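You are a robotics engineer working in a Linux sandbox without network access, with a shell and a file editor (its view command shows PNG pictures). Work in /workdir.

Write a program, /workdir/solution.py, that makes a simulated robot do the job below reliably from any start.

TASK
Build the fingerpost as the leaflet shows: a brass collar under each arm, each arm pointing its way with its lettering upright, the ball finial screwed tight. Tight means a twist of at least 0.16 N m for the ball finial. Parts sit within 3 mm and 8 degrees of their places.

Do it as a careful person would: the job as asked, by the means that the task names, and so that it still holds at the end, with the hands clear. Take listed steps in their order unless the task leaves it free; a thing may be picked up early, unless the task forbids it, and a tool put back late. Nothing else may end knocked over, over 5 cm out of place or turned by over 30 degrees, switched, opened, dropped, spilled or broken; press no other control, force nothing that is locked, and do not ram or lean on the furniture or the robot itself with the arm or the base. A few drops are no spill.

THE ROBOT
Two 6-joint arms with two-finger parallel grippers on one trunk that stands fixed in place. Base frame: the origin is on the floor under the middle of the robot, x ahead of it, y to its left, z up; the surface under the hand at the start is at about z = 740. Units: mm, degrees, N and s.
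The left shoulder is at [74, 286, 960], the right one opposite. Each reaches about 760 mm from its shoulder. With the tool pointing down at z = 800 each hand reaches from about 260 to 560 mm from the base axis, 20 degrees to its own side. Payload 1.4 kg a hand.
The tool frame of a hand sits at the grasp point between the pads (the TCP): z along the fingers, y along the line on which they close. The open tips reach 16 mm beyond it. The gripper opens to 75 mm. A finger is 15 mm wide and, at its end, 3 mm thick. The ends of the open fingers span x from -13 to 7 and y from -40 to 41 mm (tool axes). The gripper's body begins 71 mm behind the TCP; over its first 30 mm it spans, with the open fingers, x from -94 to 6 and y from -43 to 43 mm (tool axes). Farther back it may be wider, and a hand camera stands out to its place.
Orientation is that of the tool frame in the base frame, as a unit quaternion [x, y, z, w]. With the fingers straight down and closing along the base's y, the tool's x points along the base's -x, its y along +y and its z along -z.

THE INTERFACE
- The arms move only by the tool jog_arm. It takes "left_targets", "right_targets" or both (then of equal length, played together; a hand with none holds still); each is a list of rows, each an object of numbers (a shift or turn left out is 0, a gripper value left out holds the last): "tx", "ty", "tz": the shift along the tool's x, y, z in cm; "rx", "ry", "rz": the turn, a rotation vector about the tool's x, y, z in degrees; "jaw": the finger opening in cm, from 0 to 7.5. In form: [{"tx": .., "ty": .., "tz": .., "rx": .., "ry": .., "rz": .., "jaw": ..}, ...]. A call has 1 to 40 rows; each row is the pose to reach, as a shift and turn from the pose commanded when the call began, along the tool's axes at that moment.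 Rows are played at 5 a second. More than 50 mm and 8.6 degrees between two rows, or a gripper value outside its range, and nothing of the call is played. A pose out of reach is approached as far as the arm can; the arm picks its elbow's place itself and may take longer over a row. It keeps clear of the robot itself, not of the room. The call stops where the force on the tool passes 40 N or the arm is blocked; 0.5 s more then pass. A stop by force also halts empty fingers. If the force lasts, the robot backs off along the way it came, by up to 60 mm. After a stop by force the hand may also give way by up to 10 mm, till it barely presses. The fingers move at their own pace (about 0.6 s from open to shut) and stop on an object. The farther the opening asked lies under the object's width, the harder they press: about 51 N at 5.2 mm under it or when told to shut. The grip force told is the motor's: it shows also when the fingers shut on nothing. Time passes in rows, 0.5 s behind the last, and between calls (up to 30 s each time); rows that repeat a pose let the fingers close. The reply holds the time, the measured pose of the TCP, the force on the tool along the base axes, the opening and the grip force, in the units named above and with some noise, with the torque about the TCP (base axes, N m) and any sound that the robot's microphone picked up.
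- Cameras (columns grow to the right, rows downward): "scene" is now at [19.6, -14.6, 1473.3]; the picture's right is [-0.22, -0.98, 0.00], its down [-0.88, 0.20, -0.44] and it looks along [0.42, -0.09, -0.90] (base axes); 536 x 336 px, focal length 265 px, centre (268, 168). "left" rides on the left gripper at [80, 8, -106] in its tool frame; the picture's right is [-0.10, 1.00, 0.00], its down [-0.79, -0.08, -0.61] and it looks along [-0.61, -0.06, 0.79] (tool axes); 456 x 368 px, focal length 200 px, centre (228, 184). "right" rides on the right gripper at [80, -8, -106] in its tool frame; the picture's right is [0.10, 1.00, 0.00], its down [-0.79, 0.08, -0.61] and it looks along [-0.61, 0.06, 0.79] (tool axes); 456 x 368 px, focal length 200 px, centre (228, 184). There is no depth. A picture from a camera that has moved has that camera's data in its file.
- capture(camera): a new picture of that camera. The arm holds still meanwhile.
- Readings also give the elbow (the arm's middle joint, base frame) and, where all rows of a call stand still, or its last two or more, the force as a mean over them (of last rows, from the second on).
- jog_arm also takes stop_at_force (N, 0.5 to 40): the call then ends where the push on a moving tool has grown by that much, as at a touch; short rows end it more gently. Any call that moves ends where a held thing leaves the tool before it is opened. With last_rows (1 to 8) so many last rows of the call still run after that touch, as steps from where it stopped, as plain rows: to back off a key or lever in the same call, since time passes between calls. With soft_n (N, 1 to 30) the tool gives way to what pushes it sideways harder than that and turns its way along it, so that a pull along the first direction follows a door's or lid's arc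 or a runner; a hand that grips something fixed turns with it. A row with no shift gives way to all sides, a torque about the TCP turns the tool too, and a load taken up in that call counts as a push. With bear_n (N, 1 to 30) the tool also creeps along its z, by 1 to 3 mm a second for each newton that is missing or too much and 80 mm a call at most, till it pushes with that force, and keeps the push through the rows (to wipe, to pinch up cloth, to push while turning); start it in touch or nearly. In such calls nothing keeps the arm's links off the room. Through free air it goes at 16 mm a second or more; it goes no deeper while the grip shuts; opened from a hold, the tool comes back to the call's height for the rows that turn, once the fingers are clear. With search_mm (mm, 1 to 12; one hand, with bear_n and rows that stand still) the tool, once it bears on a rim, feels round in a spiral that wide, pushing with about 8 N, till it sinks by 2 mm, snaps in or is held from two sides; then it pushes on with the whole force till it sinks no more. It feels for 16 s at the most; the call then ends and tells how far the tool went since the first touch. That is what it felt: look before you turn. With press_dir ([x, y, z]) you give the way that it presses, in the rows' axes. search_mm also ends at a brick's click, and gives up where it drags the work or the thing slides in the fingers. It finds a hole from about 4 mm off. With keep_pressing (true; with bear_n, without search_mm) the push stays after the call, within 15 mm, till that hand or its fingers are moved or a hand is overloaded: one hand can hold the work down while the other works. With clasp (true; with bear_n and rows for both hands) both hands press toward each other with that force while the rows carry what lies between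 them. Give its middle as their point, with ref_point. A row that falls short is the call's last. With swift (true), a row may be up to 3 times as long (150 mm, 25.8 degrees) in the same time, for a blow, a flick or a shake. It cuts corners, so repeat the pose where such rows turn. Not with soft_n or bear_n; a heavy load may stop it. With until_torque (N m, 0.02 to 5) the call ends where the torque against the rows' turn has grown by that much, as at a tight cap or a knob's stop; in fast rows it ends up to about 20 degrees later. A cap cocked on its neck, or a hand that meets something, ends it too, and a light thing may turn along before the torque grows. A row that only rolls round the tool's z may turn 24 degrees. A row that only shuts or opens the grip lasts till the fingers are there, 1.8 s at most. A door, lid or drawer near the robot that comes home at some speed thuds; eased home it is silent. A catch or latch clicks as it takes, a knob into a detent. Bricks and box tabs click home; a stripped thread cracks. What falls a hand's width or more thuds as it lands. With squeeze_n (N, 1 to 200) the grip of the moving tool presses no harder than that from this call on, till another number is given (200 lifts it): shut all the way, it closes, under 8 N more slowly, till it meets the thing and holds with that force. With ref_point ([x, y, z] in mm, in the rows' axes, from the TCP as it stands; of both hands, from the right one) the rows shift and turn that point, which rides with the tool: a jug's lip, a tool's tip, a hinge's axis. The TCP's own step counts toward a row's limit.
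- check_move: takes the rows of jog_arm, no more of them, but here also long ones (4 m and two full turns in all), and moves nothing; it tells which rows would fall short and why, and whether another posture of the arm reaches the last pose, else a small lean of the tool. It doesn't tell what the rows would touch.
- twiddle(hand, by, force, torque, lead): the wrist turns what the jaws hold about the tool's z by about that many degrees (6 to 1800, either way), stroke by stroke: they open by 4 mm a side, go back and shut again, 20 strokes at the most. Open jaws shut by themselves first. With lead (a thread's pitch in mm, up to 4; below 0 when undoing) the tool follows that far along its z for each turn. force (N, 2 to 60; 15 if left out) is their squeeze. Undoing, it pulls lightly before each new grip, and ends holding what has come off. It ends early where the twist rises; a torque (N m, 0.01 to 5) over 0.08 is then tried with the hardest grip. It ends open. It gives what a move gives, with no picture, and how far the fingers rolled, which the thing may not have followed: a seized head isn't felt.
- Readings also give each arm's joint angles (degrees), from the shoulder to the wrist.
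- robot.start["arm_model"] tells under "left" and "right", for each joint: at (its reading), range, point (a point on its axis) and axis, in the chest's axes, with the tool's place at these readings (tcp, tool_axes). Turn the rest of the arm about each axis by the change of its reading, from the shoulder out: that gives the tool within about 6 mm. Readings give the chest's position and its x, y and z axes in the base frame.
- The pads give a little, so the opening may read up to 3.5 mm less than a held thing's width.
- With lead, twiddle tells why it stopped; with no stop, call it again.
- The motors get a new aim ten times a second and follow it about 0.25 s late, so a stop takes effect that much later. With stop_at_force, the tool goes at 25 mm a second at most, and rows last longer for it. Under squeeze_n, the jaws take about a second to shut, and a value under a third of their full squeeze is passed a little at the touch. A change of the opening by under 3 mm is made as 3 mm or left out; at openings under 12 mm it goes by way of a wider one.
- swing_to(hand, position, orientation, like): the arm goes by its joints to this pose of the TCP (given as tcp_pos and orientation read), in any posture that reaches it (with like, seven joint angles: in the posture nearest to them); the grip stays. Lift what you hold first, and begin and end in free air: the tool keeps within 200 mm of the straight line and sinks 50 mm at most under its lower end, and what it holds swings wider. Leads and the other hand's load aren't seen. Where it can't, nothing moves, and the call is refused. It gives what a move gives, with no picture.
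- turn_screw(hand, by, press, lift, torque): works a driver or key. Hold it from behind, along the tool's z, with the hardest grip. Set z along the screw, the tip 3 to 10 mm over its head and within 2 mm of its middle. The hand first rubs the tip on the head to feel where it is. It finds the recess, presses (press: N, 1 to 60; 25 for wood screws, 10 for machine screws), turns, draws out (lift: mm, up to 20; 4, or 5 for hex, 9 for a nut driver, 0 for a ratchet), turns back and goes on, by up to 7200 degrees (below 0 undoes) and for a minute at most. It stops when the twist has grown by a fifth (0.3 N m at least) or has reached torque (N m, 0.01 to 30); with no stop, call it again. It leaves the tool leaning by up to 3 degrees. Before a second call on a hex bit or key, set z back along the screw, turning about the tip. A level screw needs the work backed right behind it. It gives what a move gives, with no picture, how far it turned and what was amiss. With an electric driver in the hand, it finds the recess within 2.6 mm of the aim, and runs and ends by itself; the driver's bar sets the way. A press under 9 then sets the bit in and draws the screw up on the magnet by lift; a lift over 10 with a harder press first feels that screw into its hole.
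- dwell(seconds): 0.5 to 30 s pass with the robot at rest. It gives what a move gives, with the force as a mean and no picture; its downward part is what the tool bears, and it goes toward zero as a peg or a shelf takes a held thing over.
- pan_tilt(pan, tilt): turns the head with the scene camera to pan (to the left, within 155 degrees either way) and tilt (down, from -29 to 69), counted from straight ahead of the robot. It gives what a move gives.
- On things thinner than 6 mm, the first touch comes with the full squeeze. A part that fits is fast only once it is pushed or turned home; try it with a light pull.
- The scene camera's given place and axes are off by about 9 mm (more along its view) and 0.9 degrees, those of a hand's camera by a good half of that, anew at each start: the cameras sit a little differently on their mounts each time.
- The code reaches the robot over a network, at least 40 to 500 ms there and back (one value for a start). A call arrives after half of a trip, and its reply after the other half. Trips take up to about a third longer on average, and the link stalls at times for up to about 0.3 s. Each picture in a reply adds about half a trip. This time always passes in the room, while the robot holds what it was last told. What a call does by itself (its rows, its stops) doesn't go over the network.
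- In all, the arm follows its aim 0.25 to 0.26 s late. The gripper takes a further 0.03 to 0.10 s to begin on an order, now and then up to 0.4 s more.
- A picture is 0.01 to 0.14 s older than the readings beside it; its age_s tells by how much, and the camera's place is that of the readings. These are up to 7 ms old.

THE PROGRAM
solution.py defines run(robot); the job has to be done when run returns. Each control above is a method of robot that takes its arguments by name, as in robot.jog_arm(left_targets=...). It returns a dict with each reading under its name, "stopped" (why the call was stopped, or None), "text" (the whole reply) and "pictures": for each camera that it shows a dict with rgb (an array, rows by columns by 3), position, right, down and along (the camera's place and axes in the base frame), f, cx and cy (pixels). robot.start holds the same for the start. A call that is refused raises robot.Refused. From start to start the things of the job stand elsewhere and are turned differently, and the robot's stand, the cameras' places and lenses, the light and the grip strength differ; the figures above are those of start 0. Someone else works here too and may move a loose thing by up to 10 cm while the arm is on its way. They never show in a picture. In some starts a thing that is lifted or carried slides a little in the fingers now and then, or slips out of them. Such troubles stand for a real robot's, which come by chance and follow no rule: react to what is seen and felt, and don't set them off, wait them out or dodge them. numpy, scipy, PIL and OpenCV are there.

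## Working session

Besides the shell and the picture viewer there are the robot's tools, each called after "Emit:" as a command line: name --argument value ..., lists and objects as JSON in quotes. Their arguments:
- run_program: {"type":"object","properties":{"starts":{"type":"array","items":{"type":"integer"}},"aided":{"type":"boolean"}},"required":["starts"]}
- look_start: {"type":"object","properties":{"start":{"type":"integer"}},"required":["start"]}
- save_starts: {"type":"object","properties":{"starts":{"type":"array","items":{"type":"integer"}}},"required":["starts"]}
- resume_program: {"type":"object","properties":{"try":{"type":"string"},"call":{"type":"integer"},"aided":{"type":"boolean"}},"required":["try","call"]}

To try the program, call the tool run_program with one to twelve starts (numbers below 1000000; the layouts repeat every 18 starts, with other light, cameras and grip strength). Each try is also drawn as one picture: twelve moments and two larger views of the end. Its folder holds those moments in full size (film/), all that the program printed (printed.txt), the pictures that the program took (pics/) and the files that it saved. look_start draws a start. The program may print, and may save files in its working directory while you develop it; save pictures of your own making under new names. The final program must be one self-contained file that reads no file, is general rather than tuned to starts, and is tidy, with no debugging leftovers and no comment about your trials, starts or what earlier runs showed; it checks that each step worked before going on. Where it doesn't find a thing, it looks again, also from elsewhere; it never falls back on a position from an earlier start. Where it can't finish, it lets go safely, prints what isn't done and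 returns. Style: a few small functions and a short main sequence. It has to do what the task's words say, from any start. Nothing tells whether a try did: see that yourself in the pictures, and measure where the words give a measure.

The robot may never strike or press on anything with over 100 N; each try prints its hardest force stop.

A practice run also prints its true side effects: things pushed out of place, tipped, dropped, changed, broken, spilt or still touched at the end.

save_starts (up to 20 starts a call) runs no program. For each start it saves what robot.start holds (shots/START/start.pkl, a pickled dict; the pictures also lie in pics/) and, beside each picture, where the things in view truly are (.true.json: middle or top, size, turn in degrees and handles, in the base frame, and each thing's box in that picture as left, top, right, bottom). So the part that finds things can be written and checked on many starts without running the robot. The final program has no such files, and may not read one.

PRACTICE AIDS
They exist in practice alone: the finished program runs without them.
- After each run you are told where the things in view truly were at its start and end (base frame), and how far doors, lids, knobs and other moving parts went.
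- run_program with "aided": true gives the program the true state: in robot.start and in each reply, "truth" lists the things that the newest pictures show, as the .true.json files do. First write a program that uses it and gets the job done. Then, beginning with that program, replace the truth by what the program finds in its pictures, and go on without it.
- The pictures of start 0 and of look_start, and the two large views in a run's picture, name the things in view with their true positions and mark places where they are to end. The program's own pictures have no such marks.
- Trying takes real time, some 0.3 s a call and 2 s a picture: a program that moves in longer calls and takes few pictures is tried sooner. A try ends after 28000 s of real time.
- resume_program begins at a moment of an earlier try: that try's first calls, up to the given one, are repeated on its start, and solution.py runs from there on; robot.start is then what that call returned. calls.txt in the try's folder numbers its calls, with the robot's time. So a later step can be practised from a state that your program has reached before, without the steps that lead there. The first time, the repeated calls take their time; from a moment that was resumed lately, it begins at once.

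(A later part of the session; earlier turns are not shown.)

Emit:
run_program --starts '[1,2,4,6,7,8,9,10,11,12]' --aided true

```text
start 1: the program ran to its end; ended at 1353 s after 812 calls; force stops 0; side effects: none; picture: runs/035_start1/film.png
truly, at the start (base frame, mm): iron signpost foot middle [416.0, 42.0, 762.0], turned -14.0 degrees; square post middle [388.0, -240.0, 758.0], turned 90.0 degrees; brass collar middle [286.0, -299.0, 750.0], turned 2.0 degrees; blue sign arm middle [440.0, 374.0, 757.0], turned -94.0 degrees; brass collar middle [298.0, -370.0, 750.0], turned 90.0 degrees; yellow sign arm middle [267.0, 386.0, 757.0], turned -94.0 degrees; brass collar middle [388.0, -310.0, 750.0], turned 90.0 degrees; green sign arm middle [503.0, 343.0, 757.0], turned 95.0 degrees; brass collar middle [388.0, -370.0, 750.0], turned 90.0 degrees; red sign arm middle [325.0, 382.0, 757.0], turned -94.0 degrees; brass collar middle [341.0, -296.0, 750.0], turned -21.0 degrees; white sign arm middle [383.0, 378.0, 757.0], turned -94.0 degrees; ball finial middle [660.0, -219.0, 755.0], turned -79.0 degrees; collar tray middle [388.0, -305.0, 746.0], turned -90.0 degrees; sign arm tray middle [382.0, 377.0, 746.0], turned -94.0 degrees; fingerpost leaflet middle [698.0, 143.0, 873.0], turned -87.0 degrees
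truly, at the end (base frame, mm): iron signpost foot middle [382.0, -2.0, 762.0], turned -1.0 degrees; square post middle [381.0, -2.0, 869.0], turned -1.0 degrees; brass collar middle [381.0, -2.0, 942.0], turned 175.0 degrees; yellow sign arm middle [322.0, 0.0, 847.0], turned 178.0 degrees; green sign arm middle [381.0, -61.0, 885.0], turned -90.0 degrees; brass collar middle [381.0, -2.0, 904.0], turned -155.0 degrees; red sign arm middle [440.0, -4.0, 923.0], turned -2.0 degrees; white sign arm middle [321.0, -1.0, 960.0], turned 179.0 degrees; ball finial middle [657.0, -239.0, 755.0], turned -152.0 degrees; sign arm tray middle [383.0, 377.0, 746.0], turned -94.0 degrees; collar tray middle [391.0, -305.0, 746.0], turned -90.0 degrees; orange t-shirt middle [547.0, -590.0, 775.0], its own corners (two of the hem, then the upper outer ends) [[466.0, -585.0, 742.0], [542.0, -567.0, 741.0], [563.0, -688.0, 741.0], [486.0, -517.0, 743.0]], the middle of its top edge [639.0, -643.0, 742.0], 17% lying open
fit the post: no way to take the post part
fit the post: no free way for the right arm
screw the finial tight: the fingers do not get round the finial part
screw the finial tight: no place to look from
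screw the finial tight: no place to look from
screw the finial tight: no place to look from
screw the finial tight: no place to look from
screw the finial tight: no place to look from
Not done: screw the finial tight, move the hands clear

start 2: the program ran to its end; ended at 127 s after 44 calls; force stops 0; side effects: none; picture: runs/035_start2/film.png
truly, at the start (base frame, mm): iron signpost foot middle [470.0, -65.0, 762.0], turned 48.0 degrees; square post middle [386.0, -338.0, 758.0], turned 90.0 degrees; brass collar middle [402.0, -232.0, 746.0], turned 48.0 degrees; blue sign arm middle [446.0, 266.0, 757.0], turned -90.0 degrees; brass collar middle [297.0, -469.0, 750.0], turned 90.0 degrees; yellow sign arm middle [272.0, 266.0, 757.0], turned -90.0 degrees; brass collar middle [386.0, -408.0, 750.0], turned 90.0 degrees; green sign arm middle [623.0, 299.0, 753.0], turned -64.0 degrees; brass collar middle [387.0, -468.0, 750.0], turned 90.0 degrees; red sign arm middle [330.0, 266.0, 757.0], turned -90.0 degrees; brass collar middle [483.0, -226.0, 746.0], turned 138.0 degrees; white sign arm middle [388.0, 266.0, 757.0], turned -90.0 degrees; ball finial middle [521.0, -472.0, 759.0], turned -109.0 degrees; collar tray middle [386.0, -403.0, 746.0], turned -90.0 degrees; sign arm tray middle [388.0, 265.0, 746.0], turned -90.0 degrees; fingerpost leaflet middle [721.0, -193.0, 873.0], turned -88.0 degrees
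truly, at the end (base frame, mm): iron signpost foot middle [470.0, -65.0, 762.0], turned 48.0 degrees; square post middle [386.0, -338.0, 758.0], turned 90.0 degrees; brass collar middle [402.0, -232.0, 746.0], turned 48.0 degrees; blue sign arm middle [446.0, 266.0, 757.0], turned -90.0 degrees; brass collar middle [297.0, -469.0, 750.0], turned 90.0 degrees; yellow sign arm middle [272.0, 266.0, 757.0], turned -90.0 degrees; brass collar middle [386.0, -408.0, 750.0], turned 90.0 degrees; green sign arm middle [623.0, 299.0, 753.0], turned -64.0 degrees; brass collar middle [387.0, -468.0, 750.0], turned 90.0 degrees; red sign arm middle [330.0, 266.0, 757.0], turned -90.0 degrees; brass collar middle [483.0, -226.0, 746.0], turned 138.0 degrees; white sign arm middle [388.0, 266.0, 757.0], turned -90.0 degrees; ball finial middle [521.0, -472.0, 759.0], turned -109.0 degrees; collar tray middle [386.0, -403.0, 746.0], turned -90.0 degrees; sign arm tray middle [388.0, 265.0, 746.0], turned -90.0 degrees; orange t-shirt middle [547.0, -690.0, 775.0], its own corners (two of the hem, then the upper outer ends) [[466.0, -685.0, 742.0], [542.0, -667.0, 741.0], [563.0, -788.0, 741.0], [486.0, -617.0, 743.0]], the middle of its top edge [639.0, -743.0, 742.0], 17% lying open
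find the parts: no free way for the right arm
find the parts: no free way for the right arm
find the parts: no free way for the right arm
find the parts: no free way for the right arm
find the parts: no free way for the right arm
find the parts: no free way for the right arm
Not done: find the parts, fit the post, fit the collar under the blue arm, fit the blue arm, fit the collar under the yellow arm, fit the yellow arm, fit the collar under the green arm, fit the green arm, fit the collar under the red arm, fit the red arm, fit the collar under the white arm, fit the white arm, screw the finial tight, move the hands clear

start 4: the program ran to its end; ended at 1842 s after 996 calls; force stops 0; side effects: none; picture: runs/035_start4/film.png
truly, at the start (base frame, mm): iron signpost foot middle [441.0, 95.0, 762.0], turned 28.0 degrees; square post middle [438.0, -290.0, 758.0], turned 90.0 degrees; brass collar middle [507.0, -142.0, 746.0], turned -21.0 degrees; blue sign arm middle [500.0, 346.0, 757.0], turned -87.0 degrees; brass collar middle [348.0, -420.0, 750.0], turned 90.0 degrees; yellow sign arm middle [326.0, 338.0, 757.0], turned -87.0 degrees; brass collar middle [438.0, -360.0, 750.0], turned 90.0 degrees; green sign arm middle [625.0, 165.0, 753.0], turned -108.0 degrees; brass collar middle [438.0, -420.0, 750.0], turned 90.0 degrees; red sign arm middle [384.0, 341.0, 757.0], turned -87.0 degrees; brass collar middle [438.0, -193.0, 746.0], turned -146.0 degrees; white sign arm middle [442.0, 343.0, 757.0], turned -87.0 degrees; ball finial middle [571.0, -445.0, 759.0], turned -1.0 degrees; collar tray middle [438.0, -355.0, 746.0], turned -90.0 degrees; sign arm tray middle [442.0, 342.0, 746.0], turned -87.0 degrees; orange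 t-shirt middle [597.0, -640.0, 775.0], its own corners (two of the hem, then the upper outer ends) [[516.0, -635.0, 742.0], [592.0, -617.0, 741.0], [613.0, -738.0, 741.0], [536.0, -567.0, 743.0]], the middle of its top edge [689.0, -693.0, 742.0], 17% lying open
truly, at the end (base frame, mm): iron signpost foot middle [385.0, -1.0, 762.0], turned 0.0 degrees; square post middle [384.0, -2.0, 869.0], turned 179.0 degrees; brass collar middle [384.0, -1.0, 790.0], turned 6.0 degrees; blue sign arm middle [443.0, -3.0, 809.0], turned -1.0 degrees; brass collar middle [384.0, -2.0, 904.0], turned -154.0 degrees; yellow sign arm middle [325.0, 0.0, 847.0], turned 178.0 degrees; brass collar middle [384.0, -2.0, 866.0], turned 164.0 degrees; green sign arm middle [382.0, -61.0, 885.0], turned -92.0 degrees; brass collar middle [384.0, -2.0, 942.0], turned 132.0 degrees; red sign arm middle [443.0, -4.0, 923.0], turned -2.0 degrees; brass collar middle [384.0, -1.0, 828.0], turned -74.0 degrees; white sign arm middle [325.0, -1.0, 960.0], turned 179.0 degrees; ball finial middle [384.0, -2.0, 996.0], turned -162.0 degrees; collar tray middle [439.0, -357.0, 746.0], turned -90.0 degrees; sign arm tray middle [442.0, 342.0, 746.0], turned -87.0 degrees; orange t-shirt middle [597.0, -640.0, 775.0], its own corners (two of the hem, then the upper outer ends) [[516.0, -635.0, 742.0], [592.0, -617.0, 741.0], [613.0, -738.0, 741.0], [536.0, -567.0, 743.0]], the middle of its top edge [689.0, -693.0, 742.0], 17% lying open
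fit the green arm: the green part is not where it was
fit the green arm: the green part is not where it was
fit the green arm: no free way for the right arm
fit the green arm: no green part in sight
screw the finial tight: stopped in row 20 (right hand): the held thing left the tool; the commanded pose is now the measured one
screw the finial tight: no place to look from
screw the finial tight: no place to look from
screw the finial tight: no place to look from
screw the finial tight: no place to look from
screw the finial tight: no place to look from
Not done: screw the finial tight, move the hands clear

start 6: the program ran to its end; ended at 1109 s after 749 calls; force stops 0; side effects: none; picture: runs/035_start6/film.png
truly, at the start (base frame, mm): iron signpost foot middle [520.0, -58.0, 762.0], turned -103.0 degrees; square post middle [488.0, -330.0, 758.0], turned 88.0 degrees; blue sign arm middle [541.0, 231.0, 757.0], turned -90.0 degrees; brass collar middle [393.0, -456.0, 750.0], turned 88.0 degrees; yellow sign arm middle [367.0, 229.0, 757.0], turned -90.0 degrees; brass collar middle [485.0, -400.0, 750.0], turned 88.0 degrees; green sign arm middle [742.0, 229.0, 753.0], turned 26.0 degrees; brass collar middle [483.0, -460.0, 750.0], turned 88.0 degrees; red sign arm middle [425.0, 230.0, 757.0], turned -90.0 degrees; brass collar middle [594.0, -388.0, 750.0], turned 105.0 degrees; white sign arm middle [483.0, 230.0, 757.0], turned -90.0 degrees; ball finial middle [758.0, -323.0, 755.0], turned -173.0 degrees; collar tray middle [485.0, -395.0, 746.0], turned -92.0 degrees; sign arm tray middle [483.0, 229.0, 746.0], turned -90.0 degrees
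truly, at the end (base frame, mm): iron signpost foot middle [389.0, -1.0, 762.0], turned -89.0 degrees; blue sign arm middle [390.0, -59.0, 809.0], turned -89.0 degrees; yellow sign arm middle [387.0, 59.0, 847.0], turned 92.0 degrees; green sign arm middle [331.0, 0.0, 885.0], turned -179.0 degrees; red sign arm middle [392.0, -57.0, 923.0], turned -89.0 degrees; white sign arm middle [390.0, 61.0, 959.0], turned 91.0 degrees; ball finial middle [396.0, -213.0, 761.0], turned -162.0 degrees; collar tray middle [486.0, -395.0, 746.0], turned -92.0 degrees
fit the collar under the blue arm: the collar part is not where it was
screw the finial tight: no free way for the left arm
screw the finial tight: no free way for the left arm
screw the finial tight: no free way for the left arm
screw the finial tight: no free way for the left arm
screw the finial tight: no free way for the left arm
screw the finial tight: no free way for the left arm
while withdrawing: no free way for the left arm
Not done: screw the finial tight, move the hands clear

start 7: the program ran to its end; ended at 685 s after 333 calls; force stops 0; side effects: none; picture: runs/035_start7/film.png
truly, at the start (base frame, mm): iron signpost foot middle [479.0, 17.0, 762.0], turned -26.0 degrees; square post middle [438.0, -240.0, 758.0], turned 90.0 degrees; brass collar middle [450.0, -175.0, 746.0], turned -75.0 degrees; blue sign arm middle [496.0, 366.0, 757.0], turned -90.0 degrees; brass collar middle [348.0, -370.0, 750.0], turned 90.0 degrees; yellow sign arm middle [322.0, 366.0, 757.0], turned -90.0 degrees; brass collar middle [438.0, -310.0, 750.0], turned 90.0 degrees; green sign arm middle [729.0, 277.0, 753.0], turned -18.0 degrees; brass collar middle [438.0, -370.0, 750.0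], turned 90.0 degrees; red sign arm middle [380.0, 366.0, 757.0], turned -90.0 degrees; brass collar middle [540.0, -176.0, 746.0], turned -134.0 degrees; white sign arm middle [438.0, 366.0, 757.0], turned -90.0 degrees; ball finial middle [570.0, -392.0, 759.0], turned 131.0 degrees; collar tray middle [438.0, -305.0, 746.0], turned -90.0 degrees; sign arm tray middle [438.0, 365.0, 746.0], turned -90.0 degrees; orange t-shirt middle [597.0, -590.0, 775.0], its own corners (two of the hem, then the upper outer ends) [[516.0, -585.0, 742.0], [592.0, -567.0, 741.0], [613.0, -688.0, 741.0], [536.0, -517.0, 743.0]], the middle of its top edge [689.0, -643.0, 742.0], 17% lying open
truly, at the end (base frame, mm): iron signpost foot middle [386.0, -1.0, 762.0], turned -1.0 degrees; square post middle [437.0, -182.0, 757.0], turned 84.0 degrees; brass collar middle [449.0, -170.0, 746.0], turned -82.0 degrees; blue sign arm middle [496.0, 366.0, 757.0], turned -90.0 degrees; brass collar middle [348.0, -370.0, 750.0], turned 90.0 degrees; yellow sign arm middle [322.0, 366.0, 757.0], turned -90.0 degrees; brass collar middle [438.0, -310.0, 750.0], turned 90.0 degrees; green sign arm middle [729.0, 277.0, 753.0], turned -18.0 degrees; brass collar middle [438.0, -370.0, 750.0], turned 90.0 degrees; red sign arm middle [380.0, 366.0, 757.0], turned -90.0 degrees; brass collar middle [540.0, -176.0, 746.0], turned -134.0 degrees; white sign arm middle [438.0, 366.0, 757.0], turned -90.0 degrees; ball finial middle [574.0, -388.0, 759.0], turned 67.0 degrees; sign arm tray middle [438.0, 365.0, 746.0], turned -90.0 degrees; collar tray middle [438.0, -305.0, 746.0], turned -90.0 degrees; orange t-shirt middle [597.0, -590.0, 775.0], its own corners (two of the hem, then the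 upper outer ends) [[516.0, -585.0, 742.0], [592.0, -567.0, 741.0], [613.0, -688.0, 741.0], [536.0, -517.0, 743.0]], the middle of its top edge [689.0, -643.0, 742.0], 17% lying open
fit the post: stopped in row 5 (right hand): the held thing left the tool; the commanded pose is now the measured one
fit the post: no post part in sight
fit the post: no way to take the post part
fit the post: no post part in sight
fit the post: no free way for the right arm
fit the post: no way to take the post part
Not done: fit the post, fit the collar under the blue arm, fit the blue arm, fit the collar under the yellow arm, fit the yellow arm, fit the collar under the green arm, fit the green arm, fit the collar under the red arm, fit the red arm, fit the collar under the white arm, fit the white arm, screw the finial tight, move the hands clear

start 8: the program ran to its end; ended at 1525 s after 766 calls; force stops 0; side effects: none; picture: runs/035_start8/film.png
truly, at the start (base frame, mm): iron signpost foot middle [442.0, -6.0, 762.0], turned 86.0 degrees; square post middle [388.0, -290.0, 758.0], turned 90.0 degrees; brass collar middle [292.0, -325.0, 750.0], turned -99.0 degrees; blue sign arm middle [441.0, 302.0, 757.0], turned -91.0 degrees; brass collar middle [298.0, -420.0, 750.0], turned 90.0 degrees; yellow sign arm middle [267.0, 306.0, 757.0], turned -91.0 degrees; brass collar middle [388.0, -360.0, 750.0], turned 90.0 degrees; green sign arm middle [674.0, 285.0, 753.0], turned 26.0 degrees; brass collar middle [388.0, -420.0, 750.0], turned 90.0 degrees; red sign arm middle [325.0, 305.0, 757.0], turned -91.0 degrees; brass collar middle [461.0, -185.0, 746.0], turned -161.0 degrees; white sign arm middle [383.0, 303.0, 757.0], turned -91.0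 degrees; ball finial middle [582.0, -270.0, 755.0], turned -104.0 degrees; sign arm tray middle [383.0, 302.0, 746.0], turned -91.0 degrees; collar tray middle [388.0, -355.0, 746.0], turned -90.0 degrees
truly, at the end (base frame, mm): iron signpost foot middle [386.0, -1.0, 762.0], turned 1.0 degrees; square post middle [386.0, -1.0, 869.0], turned -180.0 degrees; brass collar middle [386.0, -1.0, 828.0], turned -159.0 degrees; blue sign arm middle [445.0, -3.0, 809.0], turned -2.0 degrees; brass collar middle [385.0, -1.0, 942.0], turned 173.0 degrees; yellow sign arm middle [327.0, 1.0, 847.0], turned 177.0 degrees; brass collar middle [386.0, -1.0, 866.0], turned 163.0 degrees; green sign arm middle [383.0, -60.0, 885.0], turned -93.0 degrees; brass collar middle [386.0, -1.0, 904.0], turned 177.0 degrees; red sign arm middle [444.0, -4.0, 923.0], turned -3.0 degrees; brass collar middle [386.0, -1.0, 790.0], turned -123.0 degrees; white sign arm middle [327.0, 1.0, 961.0], turned 177.0 degrees; ball finial middle [386.0, -2.0, 996.0], turned -97.0 degrees; collar tray middle [389.0, -355.0, 746.0], turned -90.0 degrees; sign arm tray middle [383.0, 302.0, 746.0], turned -91.0 degrees; orange t-shirt middle [547.0, -640.0, 775.0], its own corners (two of the hem, then the upper outer ends) [[466.0, -635.0, 742.0], [542.0, -617.0, 741.0], [563.0, -738.0, 741.0], [486.0, -567.0, 743.0]], the middle of its top edge [639.0, -693.0, 742.0], 17% lying open
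The fingerpost is built.

start 9: the program ran to its end; ended at 861 s after 612 calls; force stops 0; side effects: none; picture: runs/035_start9/film.png
truly, at the start (base frame, mm): iron signpost foot middle [512.0, -38.0, 762.0], turned -53.0 degrees; square post middle [488.0, -290.0, 758.0], turned 90.0 degrees; brass collar middle [551.0, -167.0, 746.0], turned 91.0 degrees; blue sign arm middle [546.0, 316.0, 757.0], turned -90.0 degrees; brass collar middle [398.0, -420.0, 750.0], turned 90.0 degrees; yellow sign arm middle [372.0, 316.0, 757.0], turned -90.0 degrees; brass collar middle [488.0, -360.0, 750.0], turned 90.0 degrees; green sign arm middle [748.0, 354.0, 753.0], turned 26.0 degrees; brass collar middle [488.0, -420.0, 750.0], turned 90.0 degrees; red sign arm middle [430.0, 316.0, 757.0], turned -90.0 degrees; brass collar middle [632.0, -220.0, 746.0], turned 49.0 degrees; white sign arm middle [488.0, 316.0, 757.0], turned -90.0 degrees; sign arm tray middle [488.0, 315.0, 746.0], turned -90.0 degrees; collar tray middle [488.0, -355.0, 746.0], turned -90.0 degrees
truly, at the end (base frame, mm): iron signpost foot middle [386.0, 1.0, 762.0], turned 0.0 degrees; square post middle [384.0, 1.0, 869.0], turned 180.0 degrees; brass collar middle [383.0, 1.0, 904.0], turned -176.0 degrees; yellow sign arm middle [325.0, 2.0, 847.0], turned 180.0 degrees; green sign arm middle [383.0, -58.0, 885.0], turned -91.0 degrees; brass collar middle [383.0, 2.0, 942.0], turned 131.0 degrees; red sign arm middle [442.0, 0.0, 923.0], turned -1.0 degrees; white sign arm middle [323.0, 1.0, 960.0], turned 180.0 degrees; ball finial middle [776.0, -313.0, 755.0], turned 57.0 degrees; collar tray middle [488.0, -355.0, 746.0], turned -90.0 degrees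; sign arm tray middle [489.0, 315.0, 746.0], turned -90.0 degrees; orange t-shirt middle [647.0, -640.0, 775.0], its own corners (two of the hem, then the upper outer ends) [[567.0, -635.0, 742.0], [642.0, -617.0, 741.0], [664.0, -738.0, 741.0], [587.0, -567.0, 743.0]], the middle of its top edge [739.0, -692.0, 742.0], 17% lying open
screw the finial tight: no way to take the finial part
screw the finial tight: no place to look from
screw the finial tight: no place to look from
screw the finial tight: no place to look from
screw the finial tight: no place to look from
screw the finial tight: no place to look from
Not done: screw the finial tight, move the hands clear

start 10: the program ran to its end; ended at 1340 s after 793 calls; force stops 0; side effects: none; picture: runs/035_start10/film.png
truly, at the start (base frame, mm): iron signpost foot middle [374.0, 92.0, 762.0], turned -58.0 degrees; square post middle [438.0, -290.0, 758.0], turned 90.0 degrees; brass collar middle [334.0, -258.0, 750.0], turned -92.0 degrees; blue sign arm middle [496.0, 316.0, 757.0], turned -90.0 degrees; brass collar middle [348.0, -420.0, 750.0], turned 90.0 degrees; yellow sign arm middle [322.0, 316.0, 757.0], turned -90.0 degrees; brass collar middle [438.0, -360.0, 750.0], turned 90.0 degrees; green sign arm middle [744.0, 393.0, 753.0], turned 9.0 degrees; brass collar middle [438.0, -420.0, 750.0], turned 90.0 degrees; red sign arm middle [380.0, 316.0, 757.0], turned -90.0 degrees; brass collar middle [457.0, -183.0, 746.0], turned -90.0 degrees; white sign arm middle [438.0, 316.0, 757.0], turned -90.0 degrees; ball finial middle [752.0, -253.0, 755.0], turned 130.0 degrees; collar tray middle [438.0, -355.0, 746.0], turned -90.0 degrees; sign arm tray middle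 [438.0, 315.0, 746.0], turned -90.0 degrees; orange t-shirt middle [597.0, -640.0, 775.0], its own corners (two of the hem, then the upper outer ends) [[517.0, -635.0, 742.0], [592.0, -617.0, 741.0], [614.0, -738.0, 741.0], [537.0, -567.0, 743.0]], the middle of its top edge [689.0, -692.0, 742.0], 17% lying open
truly, at the end (base frame, mm): iron signpost foot middle [384.0, -4.0, 762.0], turned 0.0 degrees; square post middle [384.0, -4.0, 869.0], turned 179.0 degrees; brass collar middle [384.0, -4.0, 828.0], turned -160.0 degrees; blue sign arm middle [443.0, -9.0, 809.0], turned -5.0 degrees; brass collar middle [384.0, -4.0, 904.0], turned -168.0 degrees; yellow sign arm middle [325.0, -1.0, 847.0], turned 178.0 degrees; brass collar middle [384.0, -4.0, 866.0], turned 159.0 degrees; green sign arm middle [381.0, -63.0, 885.0], turned -93.0 degrees; brass collar middle [384.0, -4.0, 942.0], turned 157.0 degrees; red sign arm middle [443.0, -8.0, 923.0], turned -4.0 degrees; brass collar middle [384.0, -4.0, 790.0], turned -53.0 degrees; white sign arm middle [325.0, 0.0, 961.0], turned 176.0 degrees; ball finial middle [384.0, -4.0, 996.0], turned -78.0 degrees; collar tray middle [438.0, -354.0, 746.0], turned -90.0 degrees; sign arm tray middle [438.0, 315.0, 746.0], turned -90.0 degrees; orange t-shirt middle [597.0, -640.0, 775.0], its own corners (two of the hem, then the upper outer ends) [[517.0, -635.0, 742.0], [592.0, -617.0, 741.0], [614.0, -738.0, 741.0], [537.0, -567.0, 743.0]], the middle of its top edge [689.0, -692.0, 742.0], 17% lying open
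The fingerpost is built.

start 11: the program ran to its end; ended at 1047 s after 533 calls; force stops 0; side effects: none; picture: runs/035_start11/film.png
truly, at the start (base frame, mm): iron signpost foot middle [523.0, -6.0, 762.0], turned 142.0 degrees; square post middle [488.0, -240.0, 758.0], turned 90.0 degrees; brass collar middle [452.0, -123.0, 746.0], turned -76.0 degrees; blue sign arm middle [539.0, 354.0, 757.0], turned -90.0 degrees; brass collar middle [398.0, -370.0, 750.0], turned 90.0 degrees; yellow sign arm middle [365.0, 355.0, 757.0], turned -90.0 degrees; brass collar middle [488.0, -310.0, 750.0], turned 90.0 degrees; green sign arm middle [638.0, 213.0, 753.0], turned -136.0 degrees; brass collar middle [488.0, -370.0, 750.0], turned 90.0 degrees; red sign arm middle [423.0, 355.0, 757.0], turned -90.0 degrees; brass collar middle [636.0, -172.0, 746.0], turned -22.0 degrees; white sign arm middle [481.0, 355.0, 757.0], turned -90.0 degrees; collar tray middle [488.0, -305.0, 746.0], turned -90.0 degrees; sign arm tray middle [481.0, 354.0, 746.0], turned -90.0 degrees
truly, at the end (base frame, mm): iron signpost foot middle [390.0, -1.0, 762.0], turned 178.0 degrees; square post middle [390.0, -1.0, 869.0], turned 179.0 degrees; brass collar middle [390.0, -1.0, 790.0], turned -47.0 degrees; blue sign arm middle [266.0, -4.0, 750.0], turned -175.0 degrees; brass collar middle [398.0, -369.0, 750.0], turned 90.0 degrees; yellow sign arm middle [365.0, 355.0, 757.0], turned -90.0 degrees; brass collar middle [488.0, -309.0, 750.0], turned 90.0 degrees; green sign arm middle [638.0, 213.0, 753.0], turned -136.0 degrees; brass collar middle [488.0, -369.0, 750.0], turned 90.0 degrees; red sign arm middle [423.0, 355.0, 757.0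], turned -90.0 degrees; brass collar middle [636.0, -172.0, 746.0], turned -22.0 degrees; white sign arm middle [481.0, 355.0, 757.0], turned -90.0 degrees; ball finial middle [718.0, -263.0, 755.0], turned -86.0 degrees; sign arm tray middle [481.0, 354.0, 746.0], turned -90.0 degrees; collar tray middle [488.0, -304.0, 746.0], turned -90.0 degrees; orange t-shirt middle [647.0, -590.0, 775.0], its own corners (two of the hem, then the upper outer ends) [[566.0, -585.0, 742.0], [642.0, -567.0, 741.0], [663.0, -688.0, 741.0], [586.0, -517.0, 743.0]], the middle of its top edge [739.0, -643.0, 742.0], 17% lying open
fit the blue arm: the blue part is not in its place
fit the blue arm: no free way for the left arm
fit the blue arm: no free way for the left arm
fit the blue arm: no blue part in sight
fit the blue arm: no blue part in sight
fit the blue arm: no free way for the right arm
Not done: fit the blue arm, fit the collar under the yellow arm, fit the yellow arm, fit the collar under the green arm, fit the green arm, fit the collar under the red arm, fit the red arm, fit the collar under the white arm, fit the white arm, screw the finial tight, move the hands clear

start 12: the program ran to its end; ended at 1156 s after 693 calls; force stops 0; side effects: none; picture: runs/035_start12/film.png
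truly, at the start (base frame, mm): iron signpost foot middle [586.0, 40.0, 762.0], turned 62.0 degrees; square post middle [488.0, -190.0, 758.0], turned 90.0 degrees; brass collar middle [402.0, -52.0, 746.0], turned 146.0 degrees; blue sign arm middle [550.0, 430.0, 757.0], turned -85.0 degrees; brass collar middle [398.0, -320.0, 750.0], turned 90.0 degrees; yellow sign arm middle [377.0, 414.0, 757.0], turned -85.0 degrees; brass collar middle [488.0, -260.0, 750.0], turned 90.0 degrees; green sign arm middle [608.0, 436.0, 757.0], turned -85.0 degrees; brass collar middle [488.0, -320.0, 750.0], turned 90.0 degrees; red sign arm middle [435.0, 419.0, 757.0], turned -85.0 degrees; brass collar middle [485.0, -95.0, 746.0], turned -48.0 degrees; white sign arm middle [492.0, 425.0, 757.0], turned -85.0 degrees; ball finial middle [690.0, -183.0, 755.0], turned 97.0 degrees; sign arm tray middle [492.0, 424.0, 746.0], turned -85.0 degrees; collar tray middle [488.0, -255.0, 746.0], turned -90.0 degrees; orange t-shirt middle [647.0, -540.0, 775.0], its own corners (two of the hem, then the upper outer ends) [[567.0, -535.0, 742.0], [642.0, -517.0, 741.0], [664.0, -638.0, 741.0], [586.0, -467.0, 743.0]], the middle of its top edge [739.0, -592.0, 742.0], 17% lying open
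truly, at the end (base frame, mm): iron signpost foot middle [395.0, 68.0, 762.0], turned 88.0 degrees; square post middle [396.0, 68.0, 869.0], turned 178.0 degrees; brass collar middle [395.0, 67.0, 790.0], turned 133.0 degrees; blue sign arm middle [550.0, 430.0, 757.0], turned -87.0 degrees; brass collar middle [398.0, -320.0, 750.0], turned 90.0 degrees; yellow sign arm middle [378.0, 414.0, 757.0], turned -85.0 degrees; brass collar middle [488.0, -260.0, 750.0], turned 90.0 degrees; green sign arm middle [609.0, 436.0, 757.0], turned -85.0 degrees; brass collar middle [488.0, -320.0, 750.0], turned 90.0 degrees; red sign arm middle [435.0, 420.0, 757.0], turned -85.0 degrees; brass collar middle [485.0, -95.0, 746.0], turned -48.0 degrees; white sign arm middle [493.0, 425.0, 757.0], turned -85.0 degrees; ball finial middle [690.0, -183.0, 755.0], turned 97.0 degrees; sign arm tray middle [493.0, 424.0, 746.0], turned -85.0 degrees; collar tray middle [488.0, -255.0, 746.0], turned -90.0 degrees; orange t-shirt middle [647.0, -540.0, 775.0], its own corners (two of the hem, then the upper outer ends) [[567.0, -535.0, 742.0], [642.0, -517.0, 741.0], [664.0, -638.0, 741.0], [586.0, -467.0, 743.0]], the middle of its top edge [739.0, -592.0, 742.0], 17% lying open
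fit the post: the post part does not go on
fit the blue arm: no free way for the left arm
fit the blue arm: no free way for the left arm
fit the blue arm: no free way for the left arm
fit the blue arm: no free way for the left arm
fit the blue arm: no free way for the left arm
fit the blue arm: no free way for the left arm
Not done: fit the blue arm, fit the collar under the yellow arm, fit the yellow arm, fit the collar under the green arm, fit the green arm, fit the collar under the red arm, fit the red arm, fit the collar under the white arm, fit the white arm, screw the finial tight, move the hands clear
```

```bash
cd /workdir && cat > dev/ctx.sh <<'E'
#!/bin/bash
# ctx.sh run before [max]
grep -v " spot \| cal \| stroke \| beside " runs/$1/log.txt | grep -B${2:-6} -m${3:-3} TROUBLE | cut -c1-190
E
chmod +x dev/ctx.sh; for s in 1 2 6 12; do echo "== $s"; dev/ctx.sh 035_start$s 6 3; done; grep spot runs/035_start2/log.txt | head -16
```

```text
== 1
  87  130s   put [-1.7  0.9  0.1  0.1  0.3 -0. ] [  2.8  -1.6 -12.1] 
      [94] MOVED iron signpost foot (array([416.,  42., 762.]), -14.0, 0) -> (array([382.,  -2., 762.]), -1.0, 0)
  94  145s locate foot 30 0.75 0.87 ERR [-2.  -0.7 -0.4] 0.1
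  94  145s     route 25 4 2 [-20.7  40. ] 
  97  149s locate post 30 0.8 0.98 ERR [-0.6 -1.8 -0.2] 0.3
 103  156s   stud [[0.73, 0.87], [0.8, 0.67]] [-0.2  1.3  0.5 -0.  -0.1  0.2] ERR [-13.4  -1.9   0.2] 179.9
 103  156s TROUBLE fit the post no way to take the post part 
--
 130  224s locate foot 30 0.73 0.93 ERR [-1.1 -2.2 -0.6] 0.5
 130  224s     route 25 12 2 [-20.3  40. ] 
 137  240s locate post 30 0.83 0.93 ERR [-1.4 -3.   0.7] 0.2
      [138] right hand would fall short: row 28, 29, 30 (row 28: joint 6 at its end (1 is at the shoulder); short by 5.0 mm and 152.0 degrees; another posture of the arm reaches the last pos
      [139] right hand would fall short: row 28, 29, 30 (row 28: joint 6 at its end (1 is at the shoulder); short by 5.0 mm and 152.0 degrees; another posture of the arm reaches the last pos
      [140] right hand would fall short: row 28, 29, 30 (row 28: joint 6 at its end (1 is at the shoulder); short by 5.0 mm and 152.0 degrees; another posture of the arm reaches the last pos
 140  240s TROUBLE fit the post no free way for the right arm 
--
 783 1298s CHECKPOINT 2 cpu 152 
 788 1309s locate finial 30 0.81 0.95 ERR [-1.2 -2.  -0.3]
 788 1309s plan finial hand 0 cost 7.5 take 1.5/0.2 w 54 stage [ 487.9 -117.9  766. ] q [ 22.  80.  29.  50.  38. -98.] [ 12.  40.  95.  21. -45. -87.] 
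 788 1309s     route 25 1 2 [40.  20.6] 
 793 1327s pregrasp finial 0.91 like 0.84 [ 0.1 -1.1  0.5 -0.  -0.   0.7] ERR [-1.  -3.1  0.2]
 797 1332s   grip [ -2.9  -1.8 -13.5   1.1   0.1  -0.6] [-6.4 -2.4 12.2] 
 797 1332s TROUBLE screw the finial tight the fingers do not get round the finial part 
== 2
      [7] right hand would fall short: row 28 (row 28: joint 6 at its end (1 is at the shoulder); short by 13.0 mm and 146.0 degrees; another posture of the arm reaches the last pose)
      [8] right hand would fall short: row 28 (row 28: joint 6 at its end (1 is at the shoulder); short by 13.0 mm and 146.0 degrees; another posture of the arm reaches the last pose)
      [9] right hand would fall short: row 28 (row 28: joint 6 at its end (1 is at the shoulder); short by 13.0 mm and 146.0 degrees; another posture of the arm reaches the last pose)
   9    9s TROUBLE find the parts no free way for the right arm 
      [14] right hand would fall short: row 28 (row 28: joint 6 at its end (1 is at the shoulder); short by 13.0 mm and 146.0 degrees; another posture of the arm reaches the last pose)
      [15] right hand would fall short: row 28 (row 28: joint 6 at its end (1 is at the shoulder); short by 13.0 mm and 146.0 degrees; another posture of the arm reaches the last pose)
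      [16] right hand would fall short: row 28 (row 28: joint 6 at its end (1 is at the shoulder); short by 13.0 mm and 146.0 degrees; another posture of the arm reaches the last pose)
  16   31s TROUBLE find the parts no free way for the right arm 
      [21] right hand would fall short: row 28 (row 28: joint 6 at its end (1 is at the shoulder); short by 13.0 mm and 146.0 degrees; another posture of the arm reaches the last pose)
      [22] right hand would fall short: row 28 (row 28: joint 6 at its end (1 is at the shoulder); short by 13.0 mm and 146.0 degrees; another posture of the arm reaches the last pose)
      [23] right hand would fall short: row 28 (row 28: joint 6 at its end (1 is at the shoulder); short by 13.0 mm and 146.0 degrees; another posture of the arm reaches the last pose)
  23   53s TROUBLE find the parts no free way for the right arm 
== 6
 134  170s     route 25 1 2 [-0.5 40. ] 
 137  173s   seat post 0.88 0.25 [ 0.   0.3  0.8 -0.  -0.1  0.8] ERR [-1.4 -1.6  1.3] 0.3
 137  173s CHECKPOINT 12 cpu 32 
 140  178s locate collar 30 0.89 0.96 ERR [-2.2 -0.4  0.1]
 140  178s plan collar hand 0 cost 0.5 take 0.0/0.0 w 48 final [389.3  -0.3 930.4] q [-9. 36. 99. 17. 17. 31.] [46. 20. 77. 55. 14. 27.] 
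 145  183s pregrasp collar 0.32 like -0.05 [ 5.5 -2.3  0.6 -0.  -0.   0.1] ERR [-53.7 -19.6   0.7]
 145  183s TROUBLE fit the collar under the blue arm the collar part is not where it was 
--
 728 1044s     route 25 15 2 [-4.1 40. ] 
      [729] left hand would fall short: row 21 (row 21: joint 6 at its end (1 is at the shoulder); short by 26.0 mm and 246.0 degrees; another posture of the arm reaches the last pose)
 729 1044s     route 15 129 2 [-4.1 40. ] 
      [730] left hand would fall short: row 23 (row 23: joint 6 at its end (1 is at the shoulder); short by 27.0 mm and 245.0 degrees; another posture of the arm reaches the last pose)
 730 1044s     route 9 129 4 [-4.1 40. ] 
      [731] left hand would fall short: row 23 (row 23: joint 6 at its end (1 is at the shoulder); short by 27.0 mm and 249.0 degrees; another posture of the arm reaches the last pose)
 731 1044s TROUBLE screw the finial tight no free way for the left arm 
 731 1044s     route 25 134 2 [-4.1 40. ] 
      [732] left hand would fall short: row 21 (row 21: joint 6 at its end (1 is at the shoulder); short by 31.0 mm and 240.0 degrees; another posture of the arm reaches the last pose)
 732 1044s     route 15 52 2 [-4.1 40. ] 
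      [733] left hand would fall short: row 20 (row 20: joint 6 at its end (1 is at the shoulder); short by 30.0 mm and 248.0 degrees; another posture of the arm reaches the last pose)
 733 1044s     route 9 103 2 [-4.1 40. ] 
      [734] left hand would fall short: row 21 (row 21: joint 6 at its end (1 is at the shoulder); short by 28.0 mm and 245.0 degrees; another posture of the arm reaches the last pose)
 734 1044s TROUBLE screw the finial tight no free way for the left arm 
== 12
 244  362s   views (-93, 198, 2.8) (-19, 163, 3.0) own 92.0 
 244  362s   base foot 0.96 [-1.6 -4.3 -0.7 -0.2  0.6 -0.7] 
 244  362s   base foot 0.82 [ 3.5 -4.4  0.7 -0.4  0.1 -0.8] 
 244  362s   part post 0.95 [ 0.1 -0.4 -0.1 -0.1 -0.  -0. ] REL [2.  2.1 2.3] true [ -1.9   0.8 284. ] 
 251  370s   at rim [ 2.3 -0.9  1.5  0.2  0.3 -4. ] [-6.6 -5.1  3.3] 
 252  374s   pressed [ 0.7 -3.8  1.1  1.9 -0.1 -3.5] [-0.9 -3.9  2.5] 
 253  375s TROUBLE fit the post the post part does not go on 
--
 404  651s   lifted 23.4 [10.3  1.9 -2.5] 
 404  651s     route 25 10 2 [24.  20.5] 
      [405] left hand would fall short: row 31 (row 31: joint 4 at its end (1 is at the shoulder); short by 8.0 mm and 231.0 degrees; another posture of the arm reaches the last pose)
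 405  651s     route 15 7 2 [34.  20.5] 
      [406] left hand would fall short: row 37 (row 37: joint 4 at its end (1 is at the shoulder); short by 10.0 mm and 225.0 degrees; another posture of the arm reaches the last pose)
      [407] left hand would fall short: row 30 (row 30: joint 4 at its end (1 is at the shoulder); short by 11.0 mm and 223.0 degrees; another posture of the arm reaches the last pose)
 407  651s TROUBLE fit the blue arm no free way for the left arm 
--
 461  757s   lifted 23.4 [-1.  -0.8 -2.2] 
 461  757s     route 25 4 2 [24.3 20.5] 
      [462] left hand would fall short: row 30 (row 30: joint 4 at its end (1 is at the shoulder); short by 8.0 mm and 227.0 degrees; another posture of the arm reaches the last pose)
 462  757s     route 15 3 2 [34.3 20.5] 
      [463] left hand would fall short: row 31 (row 31: joint 4 at its end (1 is at the shoulder); short by 9.0 mm and 227.0 degrees; another posture of the arm reaches the last pose)
      [464] left hand would fall short: row 30 (row 30: joint 4 at its end (1 is at the shoulder); short by 11.0 mm and 223.0 degrees; another posture of the arm reaches the last pose)
 464  757s TROUBLE fit the blue arm no free way for the left arm 
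   6    9s spot leaflet 0.54 [ 618.6 -190.1  740. ] 
   6    9s spot tray 0.41 [ 380.3 -408.4  740. ] 
   6    9s spot tray 0.4 [363.2 271.  740. ] 
   6    9s spot foot 0.77 [452.3 -63.6 740. ] 
   6    9s spot blue 0.34 [420.1 333.4 756. ] 
   6    9s spot yellow 0.56 [245.3 329.1 756. ] 
   6    9s spot green 0.39 [565.7 359.5 756. ] 
   6    9s spot red 0.51 [304.2 331.1 756. ] 
   6    9s spot white 0.41 [363.5 332.8 756. ] 
   6    9s spot post 0.57 [ 480.7 -337.7  758. ] 
   6    9s spot finial 0.58 [ 513.6 -465.9  759. ] 
   6    9s spot collar 0.52 [ 286.  -473.2  749. ] 
   6    9s spot collar 0.5 [ 376.6 -469.7  749. ] 
   6    9s spot collar 0.44 [ 374.4 -409.5  749. ] 
   6    9s spot collar 0.39 [ 384.3 -230.   749. ] 
   6    9s spot collar 0.32 [ 464.1 -223.1  749. ] 
```

```bash
cd /workdir && grep -h "fall short" runs/035_*/log.txt | grep -v "and [12][0-9][0-9].0 degrees" | cut -c1-200 | head; grep -h "leant\|heard\|stopped" runs/035_*/log.txt | grep -v "thud" | cut -c1-150| head -20; grep -H " stud " runs/03[25]_*/log.txt | cut -c10-150; echo; grep -v " spot \| cal \| stroke \| beside \|route" runs/035_start12/log.txt | sed -n 8,62p | cut -c1-150
```

```text
      [982] stopped in row 20 (right hand): the held thing left the tool; the commanded pose is now the measured one
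 982 1822s TROUBLE screw the finial tight stopped in row 20 (right hand): the held thing left the tool; the commanded pose is now the measured one 
 111  149s TROUBLE fit the post stopped in row 5 (right hand): the held thing left the tool; the commanded pose is now the measured one 
start16/log.txt: 106  139s   stud [[0.7, 0.71], [0.79, 0.7]] [ 3.7 -1.3 -1.4 -0.   0.1 -0.2] ERR [ 1.2 -0.8 -0.2] 1.0
start16/log.txt: 170  245s   stud [[0.89, 0.89], [0.91, 0.86]] [-1.9 -5.2 -0.1 -0.  -0.2 -0.2] ERR [-1.1 -2.1  0.9] 1.1
start5/log.txt: 103  122s   stud [[0.9, 0.88], [0.88, 0.74]] [ 1.5  2.7  2.  -0.2 -0.3  0.4] ERR [-0.5 -1.6  0. ] 0.4
start1/log.txt: 103  156s   stud [[0.73, 0.87], [0.8, 0.67]] [-0.2  1.3  0.5 -0.  -0.1  0.2] ERR [-13.4  -1.9   0.2] 179.9
start1/log.txt: 178  326s   stud [[0.76, 0.85], [0.86, 0.76]] [-1.9 -1.1 -0.  -0.   0.2 -0.2] ERR [-12.2  -1.3  -0.3] 179.8
start1/log.txt: 209  377s   stud [[0.55, 0.85], [0.84, 0.74]] [-1.7 -0.9  3.3  0.5 -0.2 -0.2] ERR [ 0.2 -0.8 -1.7] 0.7
start10/log.txt: 107  138s   stud [[0.64, 0.79], [0.87, 0.82]] [ 1.9  0.3 -1.4 -0.   0.3 -0.1] ERR [ 2.2 -1.7  0. ] 0.5
start11/log.txt: 112  150s   stud [[0.72, 0.82], [0.89, 0.62]] [-0.2  3.8 -1.5  0.1  0.1 -0.2] ERR [ 3.9 -2.1 -0.3] 0.2
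start12/log.txt: 106  146s   stud [[0.75, 0.82], [0.85, 0.7]] [-2.2  4.5  1.1  0.  -0.2 -0.3] ERR [ 2.4 -4.9  0.2] 1.3
start12/log.txt: 304  480s   stud [[0.67, 0.86], [0.47, 0.54]] [-13.8   1.5  -0.4   0.   -0.    0.2] ERR [-6.7 -2.9  0.3] 1.3
start4/log.txt: 104  149s   stud [[0.75, 0.81], [0.76, 0.66]] [13.6  1.   1.1  0.  -0.3  0.4] ERR [10.  -2.6  1.4] 0.6
start6/log.txt:  98  118s   stud [[0.64, 0.86], [0.86, 0.76]] [-0.8  0.7  0.6  0.   0.1  0.7] ERR [-1.6 -1.1  0.8] 0.5
start7/log.txt:  99  135s   stud [[0.61, 0.9], [0.71, 0.73]] [-2.5  0.8 -0.3  0.   0.2  0.2] ERR [ 5.5 -1.5 -0.1] 0.2
start7/log.txt: 216  391s   stud [[0.44, 0.54], [0.59, 0.4]] [-5.   1.  -0.4  0.   0.   0.3] ERR [  5.1  -5.6 -12. ] 5.0
start7/log.txt: 331  677s   stud [[0.4, 0.56], [0.68, 0.59]] [12.4 -2.9 -1.1 -0.   0.3 -0.1] ERR [ 9.  -3.1 -9.4] 4.6
start8/log.txt: 108  176s   stud [[0.81, 0.87], [0.88, 0.7]] [ 1.1  0.7  0.4  0.  -0.2  0.4] ERR [ 1.5 -1.6  1.4] 0.4
start9/log.txt: 101  124s   stud [[0.6, 0.83], [0.87, 0.79]] [ 2.9 -0.7 -0.  -0.   0.2  0.2] ERR [ 2.  -1.5  0.2] 0.5

  80  108s   grip [ 1.  -0.1  2.  -0.1 -0.4  0.1] [-4.   2.1  0.1] 
  84  114s   lifted 38.0 [ 19.9  -8.1 -17.2] 
  90  123s   put [-2.7  2.4 -0.7  0.1  0.2  0.3] [-1.   1.2 -9.6] 
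      [95] MOVED iron signpost foot (array([586.,  40., 762.]), 62.0, 0) -> (array([395.,  68., 762.]), 88.0, 0)
  95  129s locate foot 30 0.72 0.87 ERR [ 0.2 -4.6 -0. ] 1.1
 100  139s locate post 30 0.85 0.94 ERR [ 3.1 -3.8 -0.3] 1.3
 106  146s   stud [[0.75, 0.82], [0.85, 0.7]] [-2.2  4.5  1.1  0.  -0.2 -0.3] ERR [ 2.4 -4.9  0.2] 1.3
 106  146s plan post hand 0 cost 2.7 take 2.1/0.0 w 34 final [393.6  71.1 974. ] q [14. 71. 32. 90. -2. 11.] [ 34.  39. 107. -34. -50. -19.] 
 111  152s pregrasp post 0.98 like 0.74 [-4.2 -1.6  0.2  0.   0.1 -0.4] ERR [-1.9 -5.7  0.6] 0.9
 117  159s   grip [-0.5  0.  -0.3 -0.1  0.  -0. ] [-6.  -1.7  1.8] 
 119  162s   lifted 11.4 [-11.9  -3.1  -1.4] 
 132  186s   views (-93, 198, 2.8) (-19, 163, 3.0) own 92.0 
 132  186s   base foot 0.94 [-1.5 -4.2 -0.8 -0.2  0.6 -0.7] 
 132  186s   base foot 0.8 [ 1.3 -4.3  1.6 -0.7  0.6 -0.6] 
 132  186s   part post 0.96 [ 0.9 -3.1 -1.2 -2.8  2.2  0.1] REL [2.6 1.8 1.6] true [  0.2   7.5 279.9] 
 139  194s   at rim [ 0.1 -0.8  1.9  0.1 -0.1 -0.1] [-5.1 -4.1  4. ] 
 140  198s   pressed [-1.8  0.2  2.2  1.9 -1.8  0.9] [-1.4 -0.7  1.8] 
 150  214s   views (-93, 198, 2.8) (-19, 163, 3.0) own 92.0 
 150  214s   base foot 0.91 [-0.3 -2.9 -0.6 -0.2  0.6 -0.4] 
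 150  214s   base foot 0.82 [ 1.4 -4.4  1.7 -0.7  0.7 -0.5] 
 150  214s   part post 0.93 [-0.3 -0.1 -0.1 -0.1  0.1  0.3] REL [2.9 1.2 1.9] true [ -3.9   4.7 283.9] 
 157  222s   at rim [-0.9  1.1  2.1  0.3 -0.3  1.3] [ 1.2 -0.7  2.1] 
 158  225s   pressed [-2.8  0.9  1.9  1.7 -2.2  1.8] [-2.6 -1.9  2.5] 
 169  244s   views (-93, 198, 2.8) (-19, 163, 3.0) own 91.0 
 169  244s   base foot 0.97 [-1.6 -4.1 -0.6 -0.2  0.5 -0.6] 
 169  244s   base foot 0.83 [ 1.1 -4.5  1.9 -0.7  0.7 -0.5] 
 169  244s   part post 0.92 [-0.1 -0.1 -1.9 -0.   0.  -0.2] REL [3.4 1.8 0.8] true [ -3.9   0.8 284. ] 
 176  252s   at rim [-0.9 -0.1  0.5 -0.  -0.   2. ] [-0.5 -1.   0.1] 
 177  255s   pressed [-2.4 -1.4 -0.2  1.6 -1.9  2.3] [-1.3 -1.4  1. ] 
 188  273s   views (-93, 198, 2.8) (-19, 163, 3.0) own 92.0 
 188  273s   base foot 0.94 [-1.  -4.1 -0.8 -0.2  0.6 -0.6] 
 188  273s   base foot 0.82 [ 1.5 -4.4  1.9 -0.7  0.7 -0.5] 
 188  273s   part post 0.95 [ 0.4 -0.3  0.3 -0.1 -0.3  0.3] REL [2.8 1.3 0.9] true [ -2.9   1.8 286. ] 
 195  282s   at rim [-0.5  0.4  0.5  0.4 -0.1  3.2] [0.1 0.8 0.7] 
 196  285s   pressed [-2.6 -0.3 -0.1  1.8 -1.6  3.9] [-4.9 -3.4  2.3] 
 207  303s   views (-93, 198, 2.8) (-19, 163, 3.0) own 91.0 
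 207  303s   base foot 0.9 [-1.2 -4.5 -0.7 -0.2  0.6 -0.7] 
 207  303s   base foot 0.84 [ 1.3 -4.3  2.  -0.7  0.6 -0.4] 
 207  303s   part post 0.95 [ 0.1  0.4  0.2 -0.1 -0.3  0.1] REL [2.6 1.6 0.8] true [ -3.9   1.8 286. ] 
 214  311s   at rim [-0.   0.4  1.   0.2 -0.2 -1.7] [ 0.1 -0.1  0.4] 
 215  314s   pressed [-1.9 -0.5  0.3  1.9 -2.  -0.9] [-3.1 -2.2  2.1] 
 225  331s   views (-93, 198, 2.8) (-19, 163, 3.0) own 91.0 
 225  331s   base foot 0.93 [-1.3 -4.6 -0.5 -0.1  0.6 -0.7] 
 225  331s   base foot 0.81 [ 1.6 -4.1  1.5 -0.7  0.7 -0.4] 
 225  331s   part post 0.92 [-1.7  1.6  1.5  0.2  0.3  0.1] REL [2.6 2.2 2.1] true [ -3.9   1.8 285. ] 
 232  339s   at rim [-3.9  1.3  2.7  0.2 -0.5 -5.3] [-0.6 -1.5 -2. ] 
 233  342s   pressed [-5.2  1.8  2.3  2.1 -2.2 -5. ] [-0.6 -0.2  0.8] 
 244  362s   views (-93, 198, 2.8) (-19, 163, 3.0) own 92.0 
 244  362s   base foot 0.96 [-1.6 -4.3 -0.7 -0.2  0.6 -0.7] 
 244  362s   base foot 0.82 [ 3.5 -4.4  0.7 -0.4  0.1 -0.8] 
 244  362s   part post 0.95 [ 0.1 -0.4 -0.1 -0.1 -0.  -0. ] REL [2.  2.1 2.3] true [ -1.9   0.8 284. ] 
 251  370s   at rim [ 2.3 -0.9  1.5  0.2  0.3 -4. ] [-6.6 -5.1  3.3] 
 252  374s   pressed [ 0.7 -3.8  1.1  1.9 -0.1 -3.5] [-0.9 -3.9  2.5] 
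 253  375s TROUBLE fit the post the post part does not go on 
 263  392s   put [-1.7  0.9 -0.8 -0.   0.1  0.1] [-4.8 -0.4  0.4] 
```

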